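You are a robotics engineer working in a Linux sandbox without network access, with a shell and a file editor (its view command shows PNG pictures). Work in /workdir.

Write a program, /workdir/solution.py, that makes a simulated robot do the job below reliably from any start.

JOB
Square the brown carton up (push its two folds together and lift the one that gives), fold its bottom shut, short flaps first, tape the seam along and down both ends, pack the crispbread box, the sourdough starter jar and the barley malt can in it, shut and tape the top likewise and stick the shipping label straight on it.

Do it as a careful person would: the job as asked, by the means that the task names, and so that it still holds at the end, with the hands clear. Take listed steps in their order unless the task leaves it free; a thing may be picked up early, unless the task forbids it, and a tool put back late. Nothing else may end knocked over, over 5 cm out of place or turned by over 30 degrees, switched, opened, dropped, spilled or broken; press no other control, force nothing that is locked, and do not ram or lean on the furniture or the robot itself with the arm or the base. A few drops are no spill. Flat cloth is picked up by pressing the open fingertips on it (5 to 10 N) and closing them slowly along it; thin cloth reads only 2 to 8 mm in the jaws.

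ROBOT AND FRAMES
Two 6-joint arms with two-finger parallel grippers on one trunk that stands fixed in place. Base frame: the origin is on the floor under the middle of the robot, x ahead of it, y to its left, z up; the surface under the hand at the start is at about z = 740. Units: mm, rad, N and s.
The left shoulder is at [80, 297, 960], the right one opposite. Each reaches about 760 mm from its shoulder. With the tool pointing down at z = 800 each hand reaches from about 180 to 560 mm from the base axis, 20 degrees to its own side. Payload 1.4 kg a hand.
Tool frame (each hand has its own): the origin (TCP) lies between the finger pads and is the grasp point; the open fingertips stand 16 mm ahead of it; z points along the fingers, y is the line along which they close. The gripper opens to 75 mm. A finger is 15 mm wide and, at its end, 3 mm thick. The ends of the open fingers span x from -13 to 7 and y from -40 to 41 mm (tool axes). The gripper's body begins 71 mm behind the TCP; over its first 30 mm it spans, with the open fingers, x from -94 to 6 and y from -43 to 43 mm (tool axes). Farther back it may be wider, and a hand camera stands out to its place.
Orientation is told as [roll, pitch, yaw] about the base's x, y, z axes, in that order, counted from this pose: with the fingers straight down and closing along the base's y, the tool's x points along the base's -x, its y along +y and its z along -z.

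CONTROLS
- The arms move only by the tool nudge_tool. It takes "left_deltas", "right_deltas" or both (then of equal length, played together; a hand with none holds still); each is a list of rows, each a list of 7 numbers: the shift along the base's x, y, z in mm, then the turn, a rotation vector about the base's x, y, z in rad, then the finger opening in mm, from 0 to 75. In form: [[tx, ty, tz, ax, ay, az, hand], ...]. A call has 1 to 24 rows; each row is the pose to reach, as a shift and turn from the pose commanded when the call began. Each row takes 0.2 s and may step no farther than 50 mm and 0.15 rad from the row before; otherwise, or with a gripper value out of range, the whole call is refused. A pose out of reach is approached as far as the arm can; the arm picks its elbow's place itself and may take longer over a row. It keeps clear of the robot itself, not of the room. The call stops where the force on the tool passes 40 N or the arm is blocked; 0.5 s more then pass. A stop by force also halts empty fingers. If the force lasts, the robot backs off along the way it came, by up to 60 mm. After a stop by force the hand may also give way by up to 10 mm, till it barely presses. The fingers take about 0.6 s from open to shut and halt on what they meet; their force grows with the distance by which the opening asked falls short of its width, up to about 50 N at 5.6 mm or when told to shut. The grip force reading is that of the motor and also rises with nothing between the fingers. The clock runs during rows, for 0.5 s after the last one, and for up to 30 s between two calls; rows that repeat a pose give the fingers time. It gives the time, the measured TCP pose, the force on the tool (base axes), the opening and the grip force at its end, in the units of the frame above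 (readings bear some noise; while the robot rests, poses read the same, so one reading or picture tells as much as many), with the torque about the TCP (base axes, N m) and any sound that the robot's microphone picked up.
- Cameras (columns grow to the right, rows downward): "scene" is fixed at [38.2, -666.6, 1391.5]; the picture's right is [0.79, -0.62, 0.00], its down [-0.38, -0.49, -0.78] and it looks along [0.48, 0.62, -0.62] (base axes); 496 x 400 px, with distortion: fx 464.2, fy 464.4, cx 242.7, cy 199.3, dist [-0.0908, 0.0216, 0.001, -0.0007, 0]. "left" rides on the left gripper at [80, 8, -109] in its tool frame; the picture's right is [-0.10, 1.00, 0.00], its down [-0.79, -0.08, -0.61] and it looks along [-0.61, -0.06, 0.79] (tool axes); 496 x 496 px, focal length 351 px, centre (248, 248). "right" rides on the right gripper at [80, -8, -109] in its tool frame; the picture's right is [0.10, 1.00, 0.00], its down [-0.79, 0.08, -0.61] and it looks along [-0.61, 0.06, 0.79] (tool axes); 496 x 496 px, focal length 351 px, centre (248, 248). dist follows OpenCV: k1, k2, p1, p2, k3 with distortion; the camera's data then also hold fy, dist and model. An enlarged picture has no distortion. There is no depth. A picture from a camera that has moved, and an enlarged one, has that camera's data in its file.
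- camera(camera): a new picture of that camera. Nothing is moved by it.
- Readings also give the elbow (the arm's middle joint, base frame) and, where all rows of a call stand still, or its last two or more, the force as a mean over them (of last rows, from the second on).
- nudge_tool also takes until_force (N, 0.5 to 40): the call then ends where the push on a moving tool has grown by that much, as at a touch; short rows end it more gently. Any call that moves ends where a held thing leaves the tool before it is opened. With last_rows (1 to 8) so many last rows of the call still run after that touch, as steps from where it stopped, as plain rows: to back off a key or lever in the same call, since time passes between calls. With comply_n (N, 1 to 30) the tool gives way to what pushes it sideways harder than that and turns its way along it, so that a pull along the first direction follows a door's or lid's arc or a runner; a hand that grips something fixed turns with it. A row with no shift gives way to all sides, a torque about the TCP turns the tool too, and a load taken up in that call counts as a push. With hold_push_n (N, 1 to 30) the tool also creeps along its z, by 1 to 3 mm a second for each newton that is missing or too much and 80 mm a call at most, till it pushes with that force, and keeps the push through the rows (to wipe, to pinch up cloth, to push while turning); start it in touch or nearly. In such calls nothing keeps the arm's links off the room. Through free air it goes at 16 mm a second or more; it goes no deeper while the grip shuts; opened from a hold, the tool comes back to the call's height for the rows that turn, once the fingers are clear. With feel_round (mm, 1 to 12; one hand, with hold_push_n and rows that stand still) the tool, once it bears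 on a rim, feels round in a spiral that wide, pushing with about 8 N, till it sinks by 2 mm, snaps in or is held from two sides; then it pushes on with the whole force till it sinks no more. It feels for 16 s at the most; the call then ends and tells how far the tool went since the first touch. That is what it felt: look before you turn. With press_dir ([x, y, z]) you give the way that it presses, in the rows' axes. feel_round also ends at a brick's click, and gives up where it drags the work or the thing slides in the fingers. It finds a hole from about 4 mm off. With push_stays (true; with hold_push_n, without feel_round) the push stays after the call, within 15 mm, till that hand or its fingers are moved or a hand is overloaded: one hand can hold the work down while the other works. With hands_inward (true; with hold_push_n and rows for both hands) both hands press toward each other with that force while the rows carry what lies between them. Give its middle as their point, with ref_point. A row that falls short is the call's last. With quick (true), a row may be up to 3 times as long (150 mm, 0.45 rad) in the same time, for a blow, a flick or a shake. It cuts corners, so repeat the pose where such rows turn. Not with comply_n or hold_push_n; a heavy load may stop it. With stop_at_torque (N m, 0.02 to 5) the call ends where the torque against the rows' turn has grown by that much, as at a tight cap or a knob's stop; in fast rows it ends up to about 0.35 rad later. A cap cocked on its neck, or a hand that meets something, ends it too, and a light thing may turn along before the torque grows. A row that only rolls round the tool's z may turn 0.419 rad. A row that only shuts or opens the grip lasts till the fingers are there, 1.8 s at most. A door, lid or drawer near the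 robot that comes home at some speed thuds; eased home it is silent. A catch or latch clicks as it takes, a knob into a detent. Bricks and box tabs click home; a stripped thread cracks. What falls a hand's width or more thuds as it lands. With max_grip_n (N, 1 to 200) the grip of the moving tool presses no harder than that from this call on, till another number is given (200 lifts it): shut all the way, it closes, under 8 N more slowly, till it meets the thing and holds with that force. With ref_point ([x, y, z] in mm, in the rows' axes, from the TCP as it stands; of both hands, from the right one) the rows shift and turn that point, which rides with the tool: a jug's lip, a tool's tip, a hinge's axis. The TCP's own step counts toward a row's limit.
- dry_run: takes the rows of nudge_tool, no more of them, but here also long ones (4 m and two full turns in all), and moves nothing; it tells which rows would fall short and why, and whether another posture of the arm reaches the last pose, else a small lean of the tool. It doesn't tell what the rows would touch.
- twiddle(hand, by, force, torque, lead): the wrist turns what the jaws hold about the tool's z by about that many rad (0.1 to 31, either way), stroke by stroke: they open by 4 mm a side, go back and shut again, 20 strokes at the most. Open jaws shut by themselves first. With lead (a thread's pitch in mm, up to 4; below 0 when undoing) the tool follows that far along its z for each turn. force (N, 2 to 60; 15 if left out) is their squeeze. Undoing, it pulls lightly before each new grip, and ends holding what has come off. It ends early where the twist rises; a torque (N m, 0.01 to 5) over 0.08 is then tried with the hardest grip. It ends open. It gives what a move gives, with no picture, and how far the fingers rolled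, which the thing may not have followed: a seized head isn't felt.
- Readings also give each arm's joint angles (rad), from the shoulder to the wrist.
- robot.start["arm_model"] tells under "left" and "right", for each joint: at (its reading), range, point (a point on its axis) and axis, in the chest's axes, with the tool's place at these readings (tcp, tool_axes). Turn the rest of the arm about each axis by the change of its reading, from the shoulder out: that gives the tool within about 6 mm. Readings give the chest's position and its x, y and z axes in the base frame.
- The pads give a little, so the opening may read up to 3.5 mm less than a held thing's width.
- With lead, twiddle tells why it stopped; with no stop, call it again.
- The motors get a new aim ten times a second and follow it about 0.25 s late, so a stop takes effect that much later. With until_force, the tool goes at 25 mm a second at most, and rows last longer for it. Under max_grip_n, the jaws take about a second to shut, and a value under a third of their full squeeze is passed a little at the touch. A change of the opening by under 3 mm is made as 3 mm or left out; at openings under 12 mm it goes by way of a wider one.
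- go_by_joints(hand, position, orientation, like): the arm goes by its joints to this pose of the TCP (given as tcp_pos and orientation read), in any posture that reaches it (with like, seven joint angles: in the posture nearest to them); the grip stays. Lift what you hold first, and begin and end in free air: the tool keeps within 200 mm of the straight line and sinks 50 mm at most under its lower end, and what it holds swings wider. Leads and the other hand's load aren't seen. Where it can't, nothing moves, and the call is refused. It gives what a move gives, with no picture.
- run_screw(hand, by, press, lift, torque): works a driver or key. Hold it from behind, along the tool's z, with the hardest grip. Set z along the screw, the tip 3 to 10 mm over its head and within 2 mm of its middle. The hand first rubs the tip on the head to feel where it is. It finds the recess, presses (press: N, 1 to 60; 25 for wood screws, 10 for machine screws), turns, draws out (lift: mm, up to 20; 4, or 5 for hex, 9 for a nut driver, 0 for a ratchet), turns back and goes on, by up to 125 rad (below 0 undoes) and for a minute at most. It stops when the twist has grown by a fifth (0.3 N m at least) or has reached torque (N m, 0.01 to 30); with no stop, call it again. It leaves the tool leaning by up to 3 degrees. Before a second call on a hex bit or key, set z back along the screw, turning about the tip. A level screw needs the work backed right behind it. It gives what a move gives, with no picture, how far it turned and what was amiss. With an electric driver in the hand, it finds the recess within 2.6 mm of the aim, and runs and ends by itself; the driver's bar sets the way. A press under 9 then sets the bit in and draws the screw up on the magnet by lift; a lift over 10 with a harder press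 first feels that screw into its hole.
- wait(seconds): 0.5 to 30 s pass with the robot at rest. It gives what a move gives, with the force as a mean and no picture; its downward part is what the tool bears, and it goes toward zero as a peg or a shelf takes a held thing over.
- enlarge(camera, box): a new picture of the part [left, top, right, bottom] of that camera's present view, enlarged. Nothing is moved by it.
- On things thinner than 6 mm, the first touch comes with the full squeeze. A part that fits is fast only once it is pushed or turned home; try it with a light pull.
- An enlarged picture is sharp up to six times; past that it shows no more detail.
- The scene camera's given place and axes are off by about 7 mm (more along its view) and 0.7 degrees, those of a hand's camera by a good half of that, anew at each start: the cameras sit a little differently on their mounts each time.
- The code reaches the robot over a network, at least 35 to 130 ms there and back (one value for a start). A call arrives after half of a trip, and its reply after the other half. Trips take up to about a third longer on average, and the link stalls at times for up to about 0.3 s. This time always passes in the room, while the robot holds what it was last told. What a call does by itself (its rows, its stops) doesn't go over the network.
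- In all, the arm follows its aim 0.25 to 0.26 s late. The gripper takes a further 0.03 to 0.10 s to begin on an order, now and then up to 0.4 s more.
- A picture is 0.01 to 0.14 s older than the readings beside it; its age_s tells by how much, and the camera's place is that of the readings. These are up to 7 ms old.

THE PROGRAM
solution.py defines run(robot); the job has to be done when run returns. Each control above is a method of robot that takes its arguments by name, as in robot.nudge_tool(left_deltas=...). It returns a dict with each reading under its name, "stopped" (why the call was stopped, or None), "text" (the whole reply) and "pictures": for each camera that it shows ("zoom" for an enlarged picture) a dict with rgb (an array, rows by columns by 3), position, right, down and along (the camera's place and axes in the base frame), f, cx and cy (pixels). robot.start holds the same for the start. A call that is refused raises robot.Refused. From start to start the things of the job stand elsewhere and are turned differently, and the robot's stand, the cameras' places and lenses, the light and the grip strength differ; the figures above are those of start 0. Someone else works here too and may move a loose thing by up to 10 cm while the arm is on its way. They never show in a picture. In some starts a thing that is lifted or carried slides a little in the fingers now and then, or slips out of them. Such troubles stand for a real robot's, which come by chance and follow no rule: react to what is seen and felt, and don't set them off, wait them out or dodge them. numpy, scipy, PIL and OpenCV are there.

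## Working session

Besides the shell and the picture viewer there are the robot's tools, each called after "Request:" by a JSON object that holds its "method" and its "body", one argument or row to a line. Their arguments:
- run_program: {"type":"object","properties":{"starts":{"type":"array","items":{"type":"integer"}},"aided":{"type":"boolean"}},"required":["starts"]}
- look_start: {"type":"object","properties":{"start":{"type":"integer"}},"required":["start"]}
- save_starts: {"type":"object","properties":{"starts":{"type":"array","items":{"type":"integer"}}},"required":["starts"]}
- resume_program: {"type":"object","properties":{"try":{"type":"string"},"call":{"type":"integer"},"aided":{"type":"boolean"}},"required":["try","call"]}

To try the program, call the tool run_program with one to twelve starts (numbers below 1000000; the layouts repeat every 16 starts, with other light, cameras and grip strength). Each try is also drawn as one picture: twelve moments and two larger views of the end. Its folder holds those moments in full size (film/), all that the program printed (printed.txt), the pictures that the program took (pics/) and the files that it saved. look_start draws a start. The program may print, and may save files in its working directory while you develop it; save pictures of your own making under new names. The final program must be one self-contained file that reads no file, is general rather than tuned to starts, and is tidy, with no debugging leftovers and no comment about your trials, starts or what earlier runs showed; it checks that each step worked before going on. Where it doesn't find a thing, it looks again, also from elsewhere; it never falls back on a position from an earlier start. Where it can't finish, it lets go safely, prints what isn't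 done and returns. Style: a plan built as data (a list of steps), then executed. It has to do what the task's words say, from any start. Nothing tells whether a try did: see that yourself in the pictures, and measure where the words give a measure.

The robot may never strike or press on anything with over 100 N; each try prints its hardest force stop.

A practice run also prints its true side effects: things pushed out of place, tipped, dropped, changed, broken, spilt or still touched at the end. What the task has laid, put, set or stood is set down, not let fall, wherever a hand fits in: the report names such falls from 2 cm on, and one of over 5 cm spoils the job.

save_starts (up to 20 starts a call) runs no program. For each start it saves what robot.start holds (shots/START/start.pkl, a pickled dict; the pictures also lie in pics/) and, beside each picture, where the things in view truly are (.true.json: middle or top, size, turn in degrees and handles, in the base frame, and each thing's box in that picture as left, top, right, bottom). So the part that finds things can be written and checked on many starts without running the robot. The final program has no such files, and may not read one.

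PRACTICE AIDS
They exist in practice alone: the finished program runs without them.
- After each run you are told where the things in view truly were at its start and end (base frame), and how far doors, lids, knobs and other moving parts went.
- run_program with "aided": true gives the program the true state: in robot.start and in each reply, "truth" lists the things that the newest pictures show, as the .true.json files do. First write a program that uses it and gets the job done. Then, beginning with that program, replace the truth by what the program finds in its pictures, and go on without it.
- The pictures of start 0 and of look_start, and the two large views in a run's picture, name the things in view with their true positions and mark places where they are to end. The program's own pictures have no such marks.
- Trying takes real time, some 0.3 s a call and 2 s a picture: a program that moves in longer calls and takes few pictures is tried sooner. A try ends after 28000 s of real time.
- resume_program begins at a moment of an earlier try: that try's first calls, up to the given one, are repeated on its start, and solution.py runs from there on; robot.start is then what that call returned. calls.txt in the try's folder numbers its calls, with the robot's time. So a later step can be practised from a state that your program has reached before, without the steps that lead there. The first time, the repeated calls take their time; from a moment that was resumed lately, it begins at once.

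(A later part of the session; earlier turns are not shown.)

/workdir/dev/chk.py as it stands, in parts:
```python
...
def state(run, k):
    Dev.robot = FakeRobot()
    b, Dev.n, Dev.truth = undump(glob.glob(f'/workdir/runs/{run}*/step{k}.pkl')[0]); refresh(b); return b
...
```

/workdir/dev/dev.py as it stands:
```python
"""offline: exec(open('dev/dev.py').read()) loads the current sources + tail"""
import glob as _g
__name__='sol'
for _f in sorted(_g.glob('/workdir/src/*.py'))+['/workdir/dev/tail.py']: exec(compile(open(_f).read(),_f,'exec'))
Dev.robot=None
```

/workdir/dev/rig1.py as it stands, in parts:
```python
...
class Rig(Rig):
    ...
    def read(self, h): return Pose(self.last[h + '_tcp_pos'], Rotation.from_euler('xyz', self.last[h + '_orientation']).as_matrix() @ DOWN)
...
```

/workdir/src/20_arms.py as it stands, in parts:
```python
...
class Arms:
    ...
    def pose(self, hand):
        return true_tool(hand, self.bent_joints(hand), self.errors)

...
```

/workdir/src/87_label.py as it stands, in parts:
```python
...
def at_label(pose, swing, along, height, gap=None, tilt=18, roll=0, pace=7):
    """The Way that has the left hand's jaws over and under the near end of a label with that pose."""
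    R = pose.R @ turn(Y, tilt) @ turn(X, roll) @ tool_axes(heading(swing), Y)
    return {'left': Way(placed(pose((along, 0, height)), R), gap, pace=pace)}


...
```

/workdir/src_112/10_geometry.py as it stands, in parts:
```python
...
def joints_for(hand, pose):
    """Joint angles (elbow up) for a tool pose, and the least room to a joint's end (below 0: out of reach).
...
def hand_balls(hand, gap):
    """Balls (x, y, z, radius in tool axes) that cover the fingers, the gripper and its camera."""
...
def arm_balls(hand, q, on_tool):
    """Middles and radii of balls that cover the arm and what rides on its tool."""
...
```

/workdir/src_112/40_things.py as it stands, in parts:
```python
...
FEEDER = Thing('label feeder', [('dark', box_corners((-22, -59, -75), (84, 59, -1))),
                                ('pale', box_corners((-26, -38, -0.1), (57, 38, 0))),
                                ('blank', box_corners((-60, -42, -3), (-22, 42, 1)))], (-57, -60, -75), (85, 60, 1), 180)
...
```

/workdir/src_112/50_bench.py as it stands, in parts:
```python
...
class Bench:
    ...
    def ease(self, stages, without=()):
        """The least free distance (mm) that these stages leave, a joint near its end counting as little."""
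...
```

```bash
cd /workdir; sed -n '/== step 21/,$p' runs/121_start127/log.txt | grep -v "see carton" | cut -c1-170 | head -42; rm -f tmp/a.png; ls runs/121_start127/see4[89]* runs/121_start127/see5*; dev/see 121_start127 494 529
```

```text
== step 21 after call 488 clock 895.2 real 1527 lay the label on the carton
[491]  l tip=[400.9 101.3 955.5] e=[-0.8 -1.6 -0.7] eR=[-0.2 -0.0 -0.5] F=[-4.0 2.1 -2.4] gap=39.9
[494] see label feeder [550.6 445.6 815.0] yaw -9.1 | err [-1.4 -0.4 0.0] yaw -100.0 tilt 0 m=0.76 moved 2
[495]  l tip=[495.2 456.0 811.0] e=[-14.4 2.8 -9.6] eR=[1.5 1.9 3.9] F=[-20.0 -15.3 10.0] gap=39.9
  [496] >> stopped in row 2 (left hand): the force on the tool passed its limit at 41 N (the readings are from after the stop); the commanded pose is now the measured one
[496]  l tip=[496.1 458.7 814.0] e=[0.0 0.0 0.0] eR=[0.0 0.0 0.0] F=[-1.6 -2.3 1.8] gap=0.0
TROUBLE 21 Trouble('stopped in row 2 (left hand): the force on the tool passed its limit at 41 N (the readings are from after the stop)') after_stop:507 < run:489 < run_s
[496]  true [454.8 31.2 792.0] ex[85 53  0] ey[  0   0 100] yaw 31.9 fold 88 bbf=90? btf=90 fbf=90 ftf=90 lbf=91 ltf=95 rbf=90? rtf=90
Could not lay the label on the carton: stopped in row 2 (left hand): the force on the tool passed its limit at 41 N (the readings are from after the stop).
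== recover after call 496
[497]  l tip=[496.2 458.4 814.2] e=[0.1 -0.3 0.2] eR=[0.0 0.0 -0.0] F=[-1.3 -0.8 0.8] gap=0.0
[498]  l tip=[496.6 456.7 914.4] e=[0.5 -1.9 0.4] eR=[-1.4 0.3 0.0] F=[-2.1 -2.5 -3.5] gap=0.0
[499]  r tip=[237.9 -326.0 950.7] e=[-0.1 -0.2 0.1] eR=[-0.0 0.0 0.0] F=[-0.6 0.6 -1.3] gap=74.9
[500]  r tip=[238.5 -326.4 1008.6] e=[3.5 -0.2 -2.0] eR=[-0.0 -0.6 0.2] F=[-3.7 2.1 -2.7] gap=74.9
   held shipping label [538.0 453.9 905.5] yaw -3.9 | err [-14.0 7.9 90.5] yaw -100.0 tilt 0 my tilt 2
   recovered; held {'left': 'shipping label'} packed {'crispbread box', 'barley malt can', 'sourdough starter jar'}
== step 21 after call 505 clock 924.1 real 1557 lay the label on the carton
   held shipping label [451.3 67.2 943.0] yaw 29.4 | err [-100.7 -378.8 128.0] yaw -100.0 tilt 0 my tilt 13
[512] see shipping label NOT FOUND; expected shipping label [437.4 57.5 844.9] yaw 32.0 | err [-114.6 -388.5 29.9] yaw -100.0 tilt 0
   held shipping label [437.8 57.2 843.8] yaw 29.4 | err [-114.2 -388.8 28.8] yaw -100.0 tilt 0 my tilt 12
TROUBLE 21 Trouble('the fingers have missed the label') lay_label:2419
[513]  true [454.7 31.3 792.0] ex[85 53  0] ey[  0   0 100] yaw 31.9 fold 88 bbf=90 btf=90 fbf=90 ftf=90 lbf=91 ltf=95 rbf=90? rtf=90?
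Could not lay the label on the carton: the fingers have missed the label.
== recover after call 513
[514]  l tip=[402.3 34.9 853.7] e=[-0.0 -0.8 0.5] eR=[-0.4 -0.4 0.0] F=[-0.4 -1.9 0.5] gap=0.0
[515]  l tip=[347.9 16.4 906.2] e=[0.5 -2.8 0.0] eR=[-0.8 -0.3 -0.4] F=[1.0 0.8 -2.5] gap=0.0
[516]  r tip=[237.5 -324.4 949.5] e=[-0.3 0.0 -0.1] eR=[0.0 -0.0 -0.2] F=[3.3 -0.8 1.0] gap=74.9
[517]  r tip=[238.5 -324.9 1008.5] e=[3.7 -0.2 -1.1] eR=[-0.1 -0.6 -0.3] F=[-2.7 1.1 -3.6] gap=74.9
   recovered; held {} packed {'crispbread box', 'barley malt can', 'sourdough starter jar'}
== step 21 after call 521 clock 952.0 real 1588 lay the label on the carton
[524]  l tip=[402.7 104.3 959.3] e=[0.8 0.5 3.1] eR=[-0.1 -0.6 -0.2] F=[0.3 -0.8 -1.5] gap=39.9
[528] see label feeder [551.0 445.8 815.0] yaw -9.1 | err [-1.0 -0.2 0.0] yaw -100.0 tilt 0 m=0.79 moved 1
[529]  l tip=[495.1 455.6 811.5] e=[-14.9 2.2 -9.1] eR=[1.6 2.0 3.7] F=[-19.5 -15.1 11.0] gap=39.9
[530]  l tip=[496.6 456.8 812.3] e=[-13.5 3.2 -8.4] eR=[0.9 1.9 4.4] F=[-20.2 -15.0 10.2] gap=0.0
[531]  l tip=[528.0 449.1 911.4] e=[-1.4 -0.4 -3.5] eR=[-1.5 1.2 0.9] F=[-2.1 -1.5 -4.3] gap=0.0
   held shipping label [452.1 65.0 945.2] yaw 29.5 | err [-99.9 -381.0 130.2] yaw -100.0 tilt 0 my tilt 12
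[538] see shipping label NOT FOUND; expected shipping label [437.3 57.8 844.9] yaw 32.0 | err [-114.7 -388.2 29.9] yaw -100.0 tilt 0
   held shipping label [437.1 57.8 842.8] yaw 29.4 | err [-114.9 -388.2 27.8] yaw -100.0 tilt 0 my tilt 13
TROUBLE 21 Trouble('the fingers have missed the label') lay_label:2419
[539]  true [454.7 31.3 792.0] ex[85 53  0] ey[  0   0 100] yaw 31.9 fold 88 bbf=90 btf=90 fbf=90 ftf=90 lbf=91 ltf=95 rbf=90? rtf=90?
Could not lay the label on the carton: the fingers have missed the label.
== step 99 after call 539 clock 988.5 real 1625 END FAILED
runs/121_start127/see484.jpg
runs/121_start127/see488.jpg
runs/121_start127/see494.jpg
runs/121_start127/see505.jpg
runs/121_start127/see509.jpg
runs/121_start127/see512.jpg
runs/121_start127/see521.jpg
runs/121_start127/see528.jpg
runs/121_start127/see535.jpg
runs/121_start127/see538.jpg[ WARN:0@0.022] global loadsave.cpp:275 findDecoder imread_('/workdir/runs/121_start127/see529.jpg'): can't open/read file: check file path/integrity
Traceback (most recent call last):
  File "/workdir/dev/see", line 10, in <module>
    if sum(i.shape[1] for i in rows[-1])+im.shape[1]>1600: rows.append([])
                                         ^^^^^^^^
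AttributeError: 'NoneType' object has no attribute 'shape'
```

View /workdir/tmp/a.png

```text
The path /workdir/tmp/a.png does not exist. Please provide a valid path.
```

```bash
cd /workdir; rm -f tmp/a.png; ls runs/121_start127/pics | tail -22 | tr '\n' ' '; ls runs/121_start127/film; cat > tmp/l1.py <<'E'
exec(open('/workdir/dev/chk.py').read())
for run in ('121_start127', '107_start111'):
    b = state(run, 21)
    f = b.things[FEEDER.name]; print(f.pose.p, f.pose.yaw, b.ends, b.edge)
    def pinch(feeder, roll, swing, tilt):
        stations = ((-80, 55, 40), (-76, 4 + tilt / 6, 40), (-42, 4 + tilt / 6, 40), (-36, 25, 0), (-22, 100, 0))
        return [at_label(feeder.pose, swing, *station, tilt, roll, 10) for station in stations]
    for roll in (0, -12):
        for swing in (15, 0, -15, -30):
            print(roll, swing, [round(b.ease(pinch(f, roll, swing, t), [f.name])) for t in (10, 14, 18, 22, 26, 30, 36)])
    w = pinch(f, 0, 0, 14)[2]['left']; q = joints_for('left', w.pose)[0]
    m, r = arm_balls('left', q, hand_balls('left', 40)); print(np.column_stack([m, r]).round()[-22:].astype(int).tolist())
E
python3 tmp/l1.py; python3 - <<'E'
import cv2, numpy as np
a = cv2.imread('/workdir/runs/121_start127/see494.jpg'); b = cv2.imread('/workdir/runs/121_start127/film.png')
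print(a.shape, b.shape)
h = b.shape[0]; c = b[int(h*0.55):]; c = cv2.resize(c, None, fx=1500/c.shape[1], fy=1500/c.shape[1])
A = np.zeros((a.shape[0], 1500, 3), np.uint8); A[:, :a.shape[1]] = a
cv2.imwrite('/workdir/tmp/a.png', np.vstack([A, c[:, :1500]]))
E
```

```text
572_left.json 572_left.png 573_right.json 573_right.png 574_zoom.json 574_zoom.png 575_zoom.json 575_zoom.png 580_left.json 580_left.png 581_zoom.json 581_zoom.png 587_left.json 587_left.png 588_zoom.json 588_zoom.png 590_left.json 590_left.png 591_zoom.json 591_zoom.png 592_zoom.json 592_zoom.png 00_0s.png
01_42s.png
02_71s.png
03_111s.png
04_167s.png
05_243s.png
06_305s.png
07_422s.png
08_583s.png
09_769s.png
10_857s.png
11_989s.png
[548.9 444.2 815. ] -9.401648551342287 (np.float64(-428.8185735762816), np.float64(517.3962758463667)) 350.0
0 15 [-53, -31, -8, 16, 32, 27, 22]
0 0 [-28, -1, 25, 18, 11, 6, 0]
0 -15 [15, 2, -10, -19, -26, -32, -37]
0 -30 [-87, -98, -102, -104, -103, -101, -97]
-12 15 [-29, -5, 19, 44, 58, 57, 52]
-12 0 [-22, 5, 33, 43, 44, 38, 32]
-12 -15 [1, 16, 16, 16, 14, 8, 1]
-12 -30 [-11, -32, -53, -60, -57, -59, -58]
[[414, 458, 871, 19], [371, 432, 854, 33], [347, 436, 860, 33], [326, 439, 865, 33], [394, 559, 862, 19], [379, 531, 862, 9], [365, 503, 862, 9], [129, 336, 1014, 48], [159, 352, 1045, 48], [189, 368, 1076, 48], [219, 383, 1108, 48], [249, 399, 1139, 48], [251, 400, 1104, 42], [253, 401, 1068, 42], [255, 402, 1032, 42], [258, 403, 996, 42], [260, 405, 960, 42], [262, 406, 924, 42], [264, 407, 888, 42], [295, 423, 876, 40], [337, 445, 904, 33], [344, 449, 930, 33]]
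[549.3 444.8 815. ] -9.77566519187436 (np.float64(-429.191759124987), np.float64(517.3727495140193)) 350.0
0 15 [-53, -31, -7, 17, 31, 26, 21]
0 0 [-27, 0, 24, 17, 10, 5, -1]
0 -15 [14, -1, -12, -21, -29, -34, -39]
0 -30 [-94, -103, -107, -108, -107, -104, -100]
-12 15 [-29, -5, 20, 45, 58, 56, 51]
-12 0 [-21, 6, 34, 41, 42, 37, 31]
-12 -15 [2, 14, 14, 14, 12, 6, -1]
-12 -30 [-13, -41, -61, -66, -61, -62, -61]
[[414, 460, 871, 19], [371, 434, 854, 33], [347, 438, 860, 33], [327, 441, 865, 33], [395, 561, 862, 19], [380, 533, 862, 9], [366, 505, 862, 9], [129, 337, 1014, 48], [159, 353, 1045, 48], [189, 368, 1077, 48], [219, 384, 1108, 48], [249, 400, 1139, 48], [251, 401, 1104, 42], [253, 403, 1068, 42], [255, 404, 1032, 42], [258, 405, 996, 42], [260, 406, 960, 42], [262, 407, 924, 42], [264, 408, 888, 42], [295, 425, 877, 40], [337, 447, 904, 33], [345, 451, 930, 33]]
(397, 794, 3) (1000, 1280, 3)
```

View /workdir/tmp/a.png

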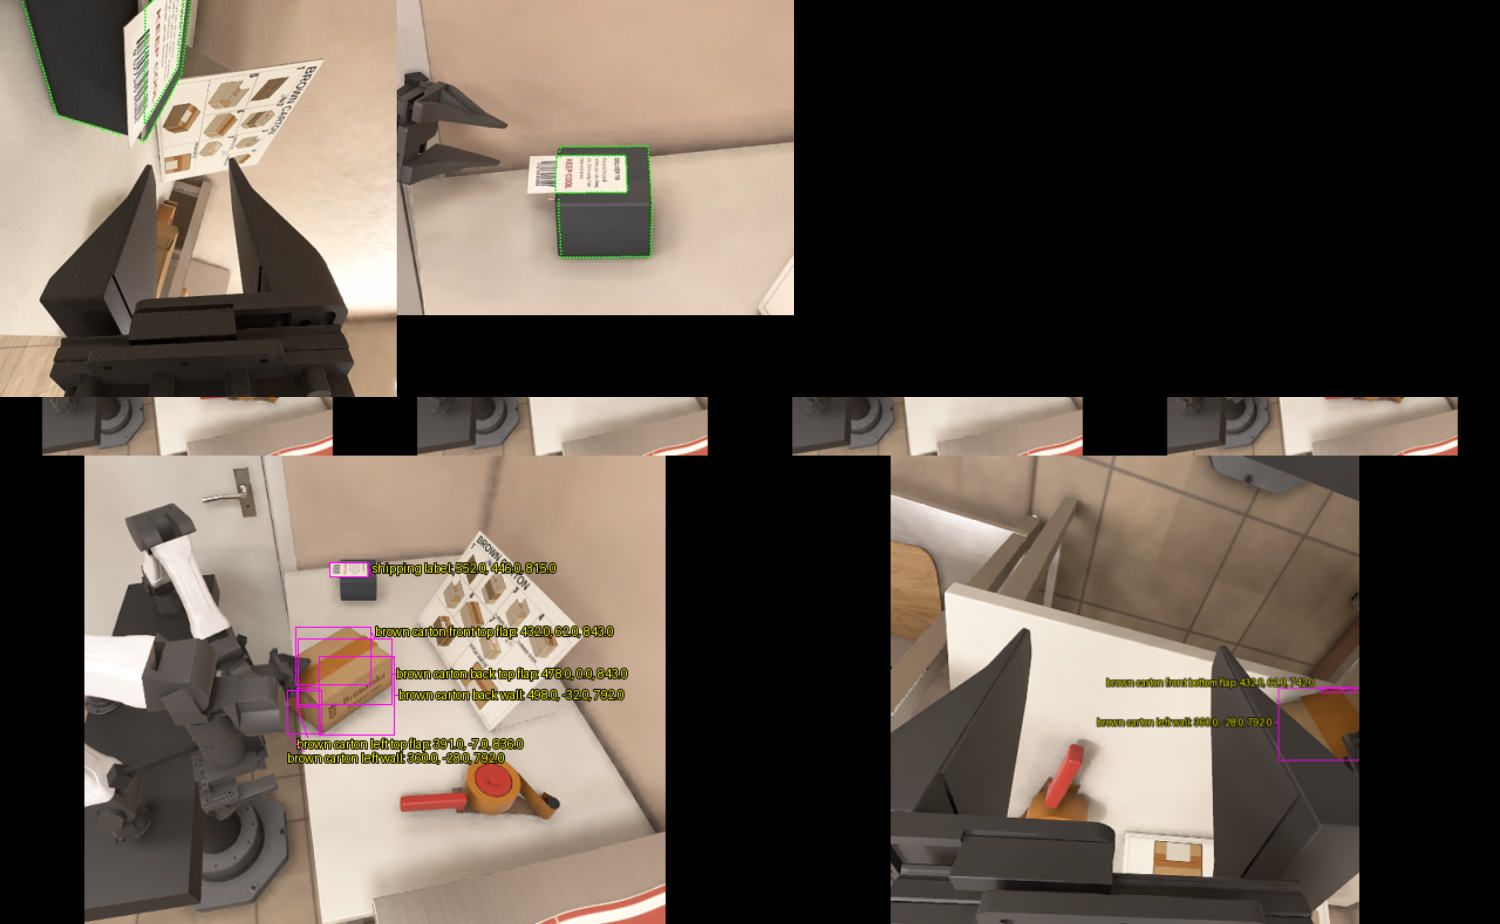

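```bash
cd /workdir; cat src/87_label.py; cat src/90_plan.py
```

```text
# ---------------------------------------------------------------- the label

LABEL = Thing('shipping label', FEEDER.shapes[1:], (-57, -38, 0), (57, 38, 1), 180)
HANGING_LABEL = Load(balls=[(x, 0, z, 26) for x in (-20, 20) for z in (30, 60, 90)])
# Where the fingertips go, along the label and above it, as they lay it down from its far end on.
LAYING = ((-24, 85), (-26, 55), (-32, 40), (-38, 25), (-41, 15), (-42, 8))
CROOKED = 7.0


def at_label(pose, swing, along, height, gap=None, tilt=18, roll=0, pace=7):
    """The Way that has the left hand's jaws over and under the near end of a label with that pose."""
    R = pose.R @ turn(Y, tilt) @ turn(X, roll) @ tool_axes(heading(swing), Y)
    return {'left': Way(placed(pose((along, 0, height)), R), gap, pace=pace)}


def take_label(bench):
    """Pinches the end that stands out from the feeder and peels the label off."""
    def pinch(feeder, roll, swing, tilt):
        stations = ((-80, 55, 40), (-76, 4 + tilt / 6, 40), (-42, 4 + tilt / 6, 40), (-36, 25, 0), (-22, 100, 0))
        lower_finger_back = (tilt - 14) / 3
        return [at_label(feeder.pose, swing, along + lower_finger_back, *rest, tilt, roll, 10) for along, *rest in stations]

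    def plan(feeder):
        def merit(slant):
            return min(15, bench.ease(pinch(feeder, *slant), [feeder.name])) - 0.2 * abs(slant[2] - 15)

        return pinch(feeder, *max(itertools.product((0, -12), (0, -15, -30), (14, 18, 10, 22, 26, 30, 36)), key=merit))

    arms = bench.arms
    bring_round(bench)
    bench.go({'right': HOME['right']})
    stages = approach(bench, plan, FEEDER.name, math.inf)
    arms.run(*stages[1:3])
    bench.held['left'] = LABEL.moved(arms.aim('left').inv() * bench.things[FEEDER.name].pose)
    arms.load['left'] = HANGING_LABEL
    arms.grip(['left'], 0)
    arms.run(*stages[3:])


def label_waits(bench):
    """Whether the scene camera shows the label still on the feeder."""
    feeder = bench.things[FEEDER.name]
    spots = feeder.pose(np.array([(x, y, 0) for x in range(0, 50, 8) for y in range(-28, 29, 8)]))
    return np.mean(bench.eyes.shade(bench.views(feeder, []), spots, 'pale') > 0.5) > 0.4


def label_spot(carton):
    """Lengthwise on the left long flap."""
    return carton.lid() * lying(0, -33, 0, 180)


def label_miss(bench, hands):
    """The pose of the label on the lid in the axes of its spot, or None where it is not seen."""
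    label = LABEL.moved(label_spot(bench.carton))
    found = bench.measure(label, bench.views(label, hands))
    return found and label.pose.inv() * found.pose


def label_on_carton(bench):
    bench.inspect()
    return label_miss(bench, HANDS)


def on_label(pose, hand, along, across, height, force=0.0):
    """The Way that has closed fingertips on the label."""
    R, low = (down(pose.yaw + 88, 45, -20), 7) if hand == 'right' else (down(pose.yaw - 20, 15), 2)
    return {hand: Way(placed(pose((along, across, height + low)), R), 0, -force * Z, pace=9, rest=2 * (force > 0))}


def lay_label(bench):
    """Lays the label on lightly, so that it can still be put right, and presses its far end before letting go."""
    arms = bench.arms
    if 'left' not in bench.held:
        if not label_waits(bench) and label_on_carton(bench):
            return
        take_label(bench)
    swing = math.degrees(math.asin(bench.held['left'].pose.R[2, 1]))
    approach(bench, lambda carton: [at_label(label_spot(carton), swing, -24, 110)], leeway=math.inf)
    aim = spot = label_spot(bench.carton)
    for tries_left in (1, 0):
        arms.run(*[at_label(aim, swing, *station) for station in LAYING])
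        miss = label_miss(bench, ['left'])
        if miss is None and label_waits(bench):
            bench.release('left')
            raise Trouble('the fingers have missed the label')
        if not tries_left or miss is None or abs(miss.yaw) < CROOKED:
            break
        arms.run(*[at_label(aim, swing, *station) for station in (*LAYING[::-1], (-24, 130))])
        aim = aim.turned(Z, -miss.yaw)
    bench.go(on_label(spot, 'right', 42, -8, 35))
    arms.run(on_label(spot, 'right', 42, -8, 5), on_label(spot, 'right', 42, -8, 0, 6))
    bench.release('left')
    arms.grip(['left'], 14)
    arms.run(at_label(aim, swing, -62, 11), at_label(aim, swing, -76, 13))
    arms.run(on_label(spot, 'right', 42, -8, 5), on_label(spot, 'right', 42, -8, 35))


def press_label(bench):
    """Dabs the label down all over; a rubbing fingertip would drag the carton along."""
    miss = label_on_carton(bench)
    if miss is None:
        raise Trouble('the label is not on the carton')
    bench.go({'right': HOME['right']})
    approach(bench, lambda carton: [on_label(label_spot(carton) * miss, 'left', 50, 0, 35)])
    pose = label_spot(bench.carton) * miss
    dabs = [(way * along, across) for way, across in ((-1, 0), (1, 25), (-1, -25)) for along in range(-48, 49, 16)]
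    bench.arms.run(*[on_label(pose, 'left', *dab, *press) for dab in dabs for press in ((8,), (0,), (0, 8), (8,))])
    miss = label_on_carton(bench)
    if miss is None or abs(miss.yaw) > CROOKED:
        raise Trouble('the label is not straight on the carton')


# ---------------------------------------------------------------- the plan

# A step that fails is tried again, beginning `back` steps before it. The job goes on without a step that is not `needed`.
Step = collections.namedtuple('Step', 'name action arguments back needed', defaults=({}, 0, True))
TRIES = 4


def taping(end):
    return [Step(f'fetch the tape gun for the {end}', fetch_gun),
            Step(f'tape the {end}', tape, back=1),
            Step(f'put the tape gun back after the {end}', put_gun_back, needed=end != 'top'),
            Step(f'check the tape on the {end}', check_tape, back=3)]


def clear_hands(bench):
    bench.go(HOME)


PLAN = [
    Step('find the things', survey),
    Step('clear a place for the carton', clear_place),
    Step('lay the carton ready', lay_ready),
    Step('square the carton up', square_up, back=1),
    Step('stand the carton bottom up', tumble, dict(end_up=BOTTOM), back=1),
    Step('fold the short bottom flaps', fold_short_flaps),
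    Step('fold the long bottom flaps', fold_long_flaps),
    *taping('bottom'),
    Step('stand the carton upright', tumble, dict(end_up=TOP)),
    Step('pack the jar', pack, dict(good=JAR, hand='right', lean=42, entry=(69, 5, 0), place=(72, 15))),
    Step('push the jar into the corner', corner_jar),
    Step('pack the can', pack, dict(good=CAN, hand='right', lean=37, entry=(69, -24, 0), place=(56, -20)), back=1),
    Step('pack the crispbread', pack, dict(good=CRISPBREAD, hand='left', lean=16, shift=-33, entry=(-18, 0, -90), place=(-4, 0))),
    Step('fold the top flaps', fold_top_flaps),
    *taping('top'),
    Step('lay the label on the carton', lay_label),
    Step('press the label down', press_label, back=1),
    Step('clear the hands', clear_hands),
]


def recover(bench):
    """After a mishap: frees the hands, and finds out where the carton is and what has slipped from the fingers."""
    arms = bench.arms
    for hand, thing in list(bench.held.items()):
        if thing.weight and not bench.grips(hand, thing):
            bench.release(hand)
            bench.lost[thing.name] = arms.tip(hand)
    arms.ease_off()
    for hand, thing in list(bench.held.items()):
        if thing.name in [good.name for good in GOODS]:
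            carry_to(bench, hand, bench.homes[thing.name])
    if bench.ends is not None:
        bench.inspect()
    for name, place in list(bench.lost.items()):
        if name != GUN.name and is_in_carton(bench, RESTINGS[name][0], place):
            bench.packed.add(name)
        elif not bench.retrieve(name):
            raise Trouble(f'the {name} is not to be seen')
        del bench.lost[name]


def carry_out(bench, plan, mishaps):
    """Works through the plan, and gives the steps that are not done."""
    number, failures, skipped, upset = 0, collections.Counter(), [], False
    while number < len(plan):
        step = plan[number]
        try:
            if upset:
                recover(bench)
            upset = False
            step.action(bench, **step.arguments)
            number += 1
        except mishaps as mishap:
            print(f'Could not {step.name}: {mishap}.')
            failures[number] += 1
            if failures[number] < TRIES:
                number -= step.back * (not upset)
            elif step.needed or bench.held:
                break
            else:
                skipped.append(step)
                bench.lost.clear()
                number += 1
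            upset = True
    return skipped + plan[number:]


def put_tool_down(bench):
    if any(thing.name == GUN.name for thing in bench.held.values()):
        put_gun_back(bench)


def run(robot):
    bench, mishaps = Bench(robot), (Trouble, robot.Refused, ValueError, LookupError)
    left = carry_out(bench, PLAN, mishaps)
    if left:
        for action in (recover, put_tool_down, clear_hands):
            with contextlib.suppress(*mishaps):
                action(bench)
        print('Not done:', '; '.join(step.name for step in left))
    else:
        print('The carton is packed, taped and labelled.')
```

```bash
cd /workdir; cat tmp/l1.py; cat dev/chk.py; wc -l src/*.py
```

```text
exec(open('/workdir/dev/chk.py').read())
for run in ('121_start127', '107_start111'):
    b = state(run, 21)
    f = b.things[FEEDER.name]; print(f.pose.p, f.pose.yaw, b.ends, b.edge)
    def pinch(feeder, roll, swing, tilt):
        stations = ((-80, 55, 40), (-76, 4 + tilt / 6, 40), (-42, 4 + tilt / 6, 40), (-36, 25, 0), (-22, 100, 0))
        return [at_label(feeder.pose, swing, *station, tilt, roll, 10) for station in stations]
    for roll in (0, -12):
        for swing in (15, 0, -15, -30):
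            print(roll, swing, [round(b.ease(pinch(f, roll, swing, t), [f.name])) for t in (10, 14, 18, 22, 26, 30, 36)])
    w = pinch(f, 0, 0, 14)[2]['left']; q = joints_for('left', w.pose)[0]
    m, r = arm_balls('left', q, hand_balls('left', 40)); print(np.column_stack([m, r]).round()[-22:].astype(int).tolist())
"""offline helpers: fake bench and stage checks"""
exec(open('/workdir/dev/dev.py').read())
class FakeRobot:
    start = pickle.load(open('/workdir/shots/4/start.pkl', 'rb'))
def fake(edge=300):
    b = Bench(FakeRobot()); b.edge = edge; b.ends = (-450, 450); b.site = vec(450, 0, TABLE); return b
def upside(psi, x=450, y=0, flaps=None):
    c = Carton().posed(Pose((x, y, 866), turn(Z, psi) @ np.column_stack([X, -Z, Y])), 90)
    if flaps is not None: c.flaps[BOTTOM] = flaps
    return c
def upright(psi, x=450, y=0, flaps=None):
    c = Carton(); c.flaps[BOTTOM] = 90
    if flaps is not None: c.flaps[TOP] = flaps
    return c.posed(Pose((x, y, 794), turn(Z, psi) @ np.column_stack([X, Z, -Y])), 90)
def parts(b, hand, way, carton=None, other=None):
    q, room = joints_for(hand, way.pose); gap = way.gap if way.gap is not None else b.arms.gap[hand]
    on = b.arms.on_tool(hand, gap); m, r = arm_balls(hand, q, on); n = len(on)
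    keep = np.ones(len(r), bool); keep[[0, 1, 6, 7]] = False
    c = min(off_block(m[keep], r[keep], *k) for k in carton.blocks()) if carton else 99
    room_b = min(off_block(m, r, *k) for k in b.blocks(['carton']))
    body = min(min(off_block(m[:n], r[:n], *k) for k in BODY), off_balls(m[:n], r[:n], m[n:n + 7], r[n:n + 7]))
    arm = 99 if other is None else off_balls(m, r, *arm_balls(OTHER[hand], joints_for(OTHER[hand], other.pose)[0], b.arms.on_tool(OTHER[hand], other.gap or 0)))
    return room, c, room_b, body, arm, q
def check(b, stages, cartons=None):
    last = {}
    for i, s in enumerate(stages):
        last.update(s); c = cartons[i] if isinstance(cartons, list) else cartons; out = []
        for h, w in s.items():
            p = parts(b, h, w, c, last.get(OTHER[h])); out.append('%s %s room %.2f box %.0f env %.0f body %.0f arm %.0f' % (h[0], w.pose(TIP).round().astype(int), *p[:5]))
        print(i, ' | '.join(out))
def scores(b, hand, poses, carton, gap=0, blocks=None):
    """vectorised: room, box, env, body for many poses"""
    qr = [joints_for(hand, p) for p in poses]; q = np.array([a for a, _ in qr]); room = np.array([r for _, r in qr])
    on = b.arms.on_tool(hand, gap); m, r = arm_balls(hand, q, on); n = len(on)
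    keep = np.ones(len(r), bool); keep[[0, 6]] = False
    box = np.min([off_block(m[:, keep], r[keep], *k) for k in carton.blocks()], 0) if carton else 99 + 0 * room
    env = np.min([off_block(m, r, *k) for k in b.blocks(['carton'])], 0)
    body = np.minimum(np.min([off_block(m[:, :n], r[:n], *k) for k in BODY], 0), off_balls(m[:, :n], r[:n], m[:, n:n + 7], r[n:n + 7]))
    return np.column_stack([room, box, env, body])
def best_axes(b, hand, stations, grid, gap=0, local=TIP, top=5, wb=3.0):
    """stations: (point, rotation applied to R0, carton)"""
    Rs = [down(*g) for g in grid]; S = None
    for point, Q, c in stations:
        s = scores(b, hand, [placed(point, Q @ R, local) for R in Rs], c, gap); S = s if S is None else np.minimum(S, s)
    val = np.min([S[:, 0] * 100, S[:, 1] * wb + 10, S[:, 2], S[:, 3] - 10], 0)
    return [(round(val[i]), tuple(grid[i]), S[i].round(2).tolist()) for i in np.argsort(-val)[:top]]
def state(run, k):
    Dev.robot = FakeRobot()
    b, Dev.n, Dev.truth = undump(glob.glob(f'/workdir/runs/{run}*/step{k}.pkl')[0]); refresh(b); return b
def cmd_sep(b, stages):
    """separation of the arms at the commanded poses"""
    last = {}; out = []
    for s in stages:
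        last.update(s)
        if len(last) < 2: continue
        B = []
        for h in HANDS:
            w = last[h]; q = b.arms.command_for(h, b.arms.joints(h, w.pose)[0], w, np.zeros(6)); B += list(arm_balls(h, q, b.arms.on_tool(h, w.gap or 0)))
        out.append(int(off_balls(*B)))
    return out
def still(stage): return {h: Way(w.pose, w.gap) for h, w in stage.items()}
def both_sep(b, stages): return list(map(min, zip(cmd_sep(b, stages), cmd_sep(b, [still(s) for s in stages]))))
import json
from PIL import Image
def views_at(run, k, n=3, back=0):
    """the bench at the start of step k and the last n pictures before it (arms must not have moved since)"""
    b = state(run, k); d = glob.glob(f'/workdir/runs/{run}*')[0]
    calls = [int(l.split()[0]) for l in open(d + '/calls.txt') if l.split()[-1] in ('camera', 'enlarge')]
    fs = [p for p in sorted(glob.glob(d + '/pics/*.png'), key=lambda p: int(os.path.basename(p).split('_')[0])) if not os.path.basename(p).startswith('000')]
    got = [f for c, f in zip(calls[::-1], fs[::-1]) if c <= Dev.n][:n][::-1]; out = []
    for f in got:
        j = json.load(open(f[:-4] + '.json')); j['rgb'] = np.array(Image.open(f).convert('RGB')); cam = f[:-4].split('_')[-1]
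        out.append(View(b.arms, 'scene' if cam == 'zoom' else cam, j, b.eyes.whites))
    Dev.arms = b.arms; Dev.sheets = False
    return b, out
def views_of(run, k, last, n=3, gaps=None):
    """the bench of step k, with the hands where the n pictures up to call `last` were taken"""
    b = state(run, k); d = glob.glob(f'/workdir/runs/{run}*')[0]
    calls = [int(l.split()[0]) for l in open(d + '/calls.txt') if l.split()[-1] in ('camera', 'enlarge')]
    fs = [p for p in sorted(glob.glob(d + '/pics/*.png'), key=lambda p: int(os.path.basename(p).split('_')[0])) if not os.path.basename(p).startswith('000')]
    got = [f for c, f in zip(calls[::-1], fs[::-1]) if c <= last][:n][::-1]; js = []
    for f in got:
        j = json.load(open(f[:-4] + '.json')); j['rgb'] = np.array(Image.open(f).convert('RGB')); cam = f[:-4].split('_')[-1]; js.append((cam, j))
        if cam in HANDS:
            s = SIDE[cam]; l, _, r = np.linalg.svd(np.column_stack([j[k] for k in ('right', 'down', 'along')])); C = Pose(j['position'], l @ r)
            a0 = Arms(FakeRobot()); mount = View(a0, cam, FakeRobot.start['pictures'][cam], {}).told
            T = C * mount.inv(); b.arms.reply = dict(b.arms.reply)
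            b.arms.reply[cam + '_tcp_pos'] = T.p; b.arms.reply[cam + '_orientation'] = Rotation.from_matrix(T.R @ DOWN).as_euler('xyz')
            if gaps: b.arms.reply[cam + '_finger_gap'] = gaps[cam]
    Dev.arms = b.arms; Dev.sheets = False
    return b, [View(b.arms, 'scene' if c == 'zoom' else c, j, b.eyes.whites) for c, j in js]
def survey_views(run):
    d = glob.glob(f'/workdir/runs/{run}*')[0]
    calls = [(int(l.split()[0]), l.split()[-1]) for l in open(d + '/calls.txt') if l[0].isdigit()]
    views, i = [], 0
    while len(views) < 15:
        if calls[i][1] == 'camera':
            n = 3 if len(views) == 2 else 2
            b, v = views_of(run, 1, calls[i + n - 1][0], n, dict(left=75, right=75)); views += v; i += n
        else: i += 1
    return state(run, 1), views
   249 src/10_geometry.py
   433 src/20_arms.py
   321 src/30_vision.py
   212 src/40_things.py
   266 src/50_bench.py
   133 src/60_goods.py
   286 src/70_carton.py
   169 src/75_flaps.py
   174 src/80_tape.py
    89 src/85_pack.py
   112 src/87_label.py
   104 src/90_plan.py
  2548 total
```

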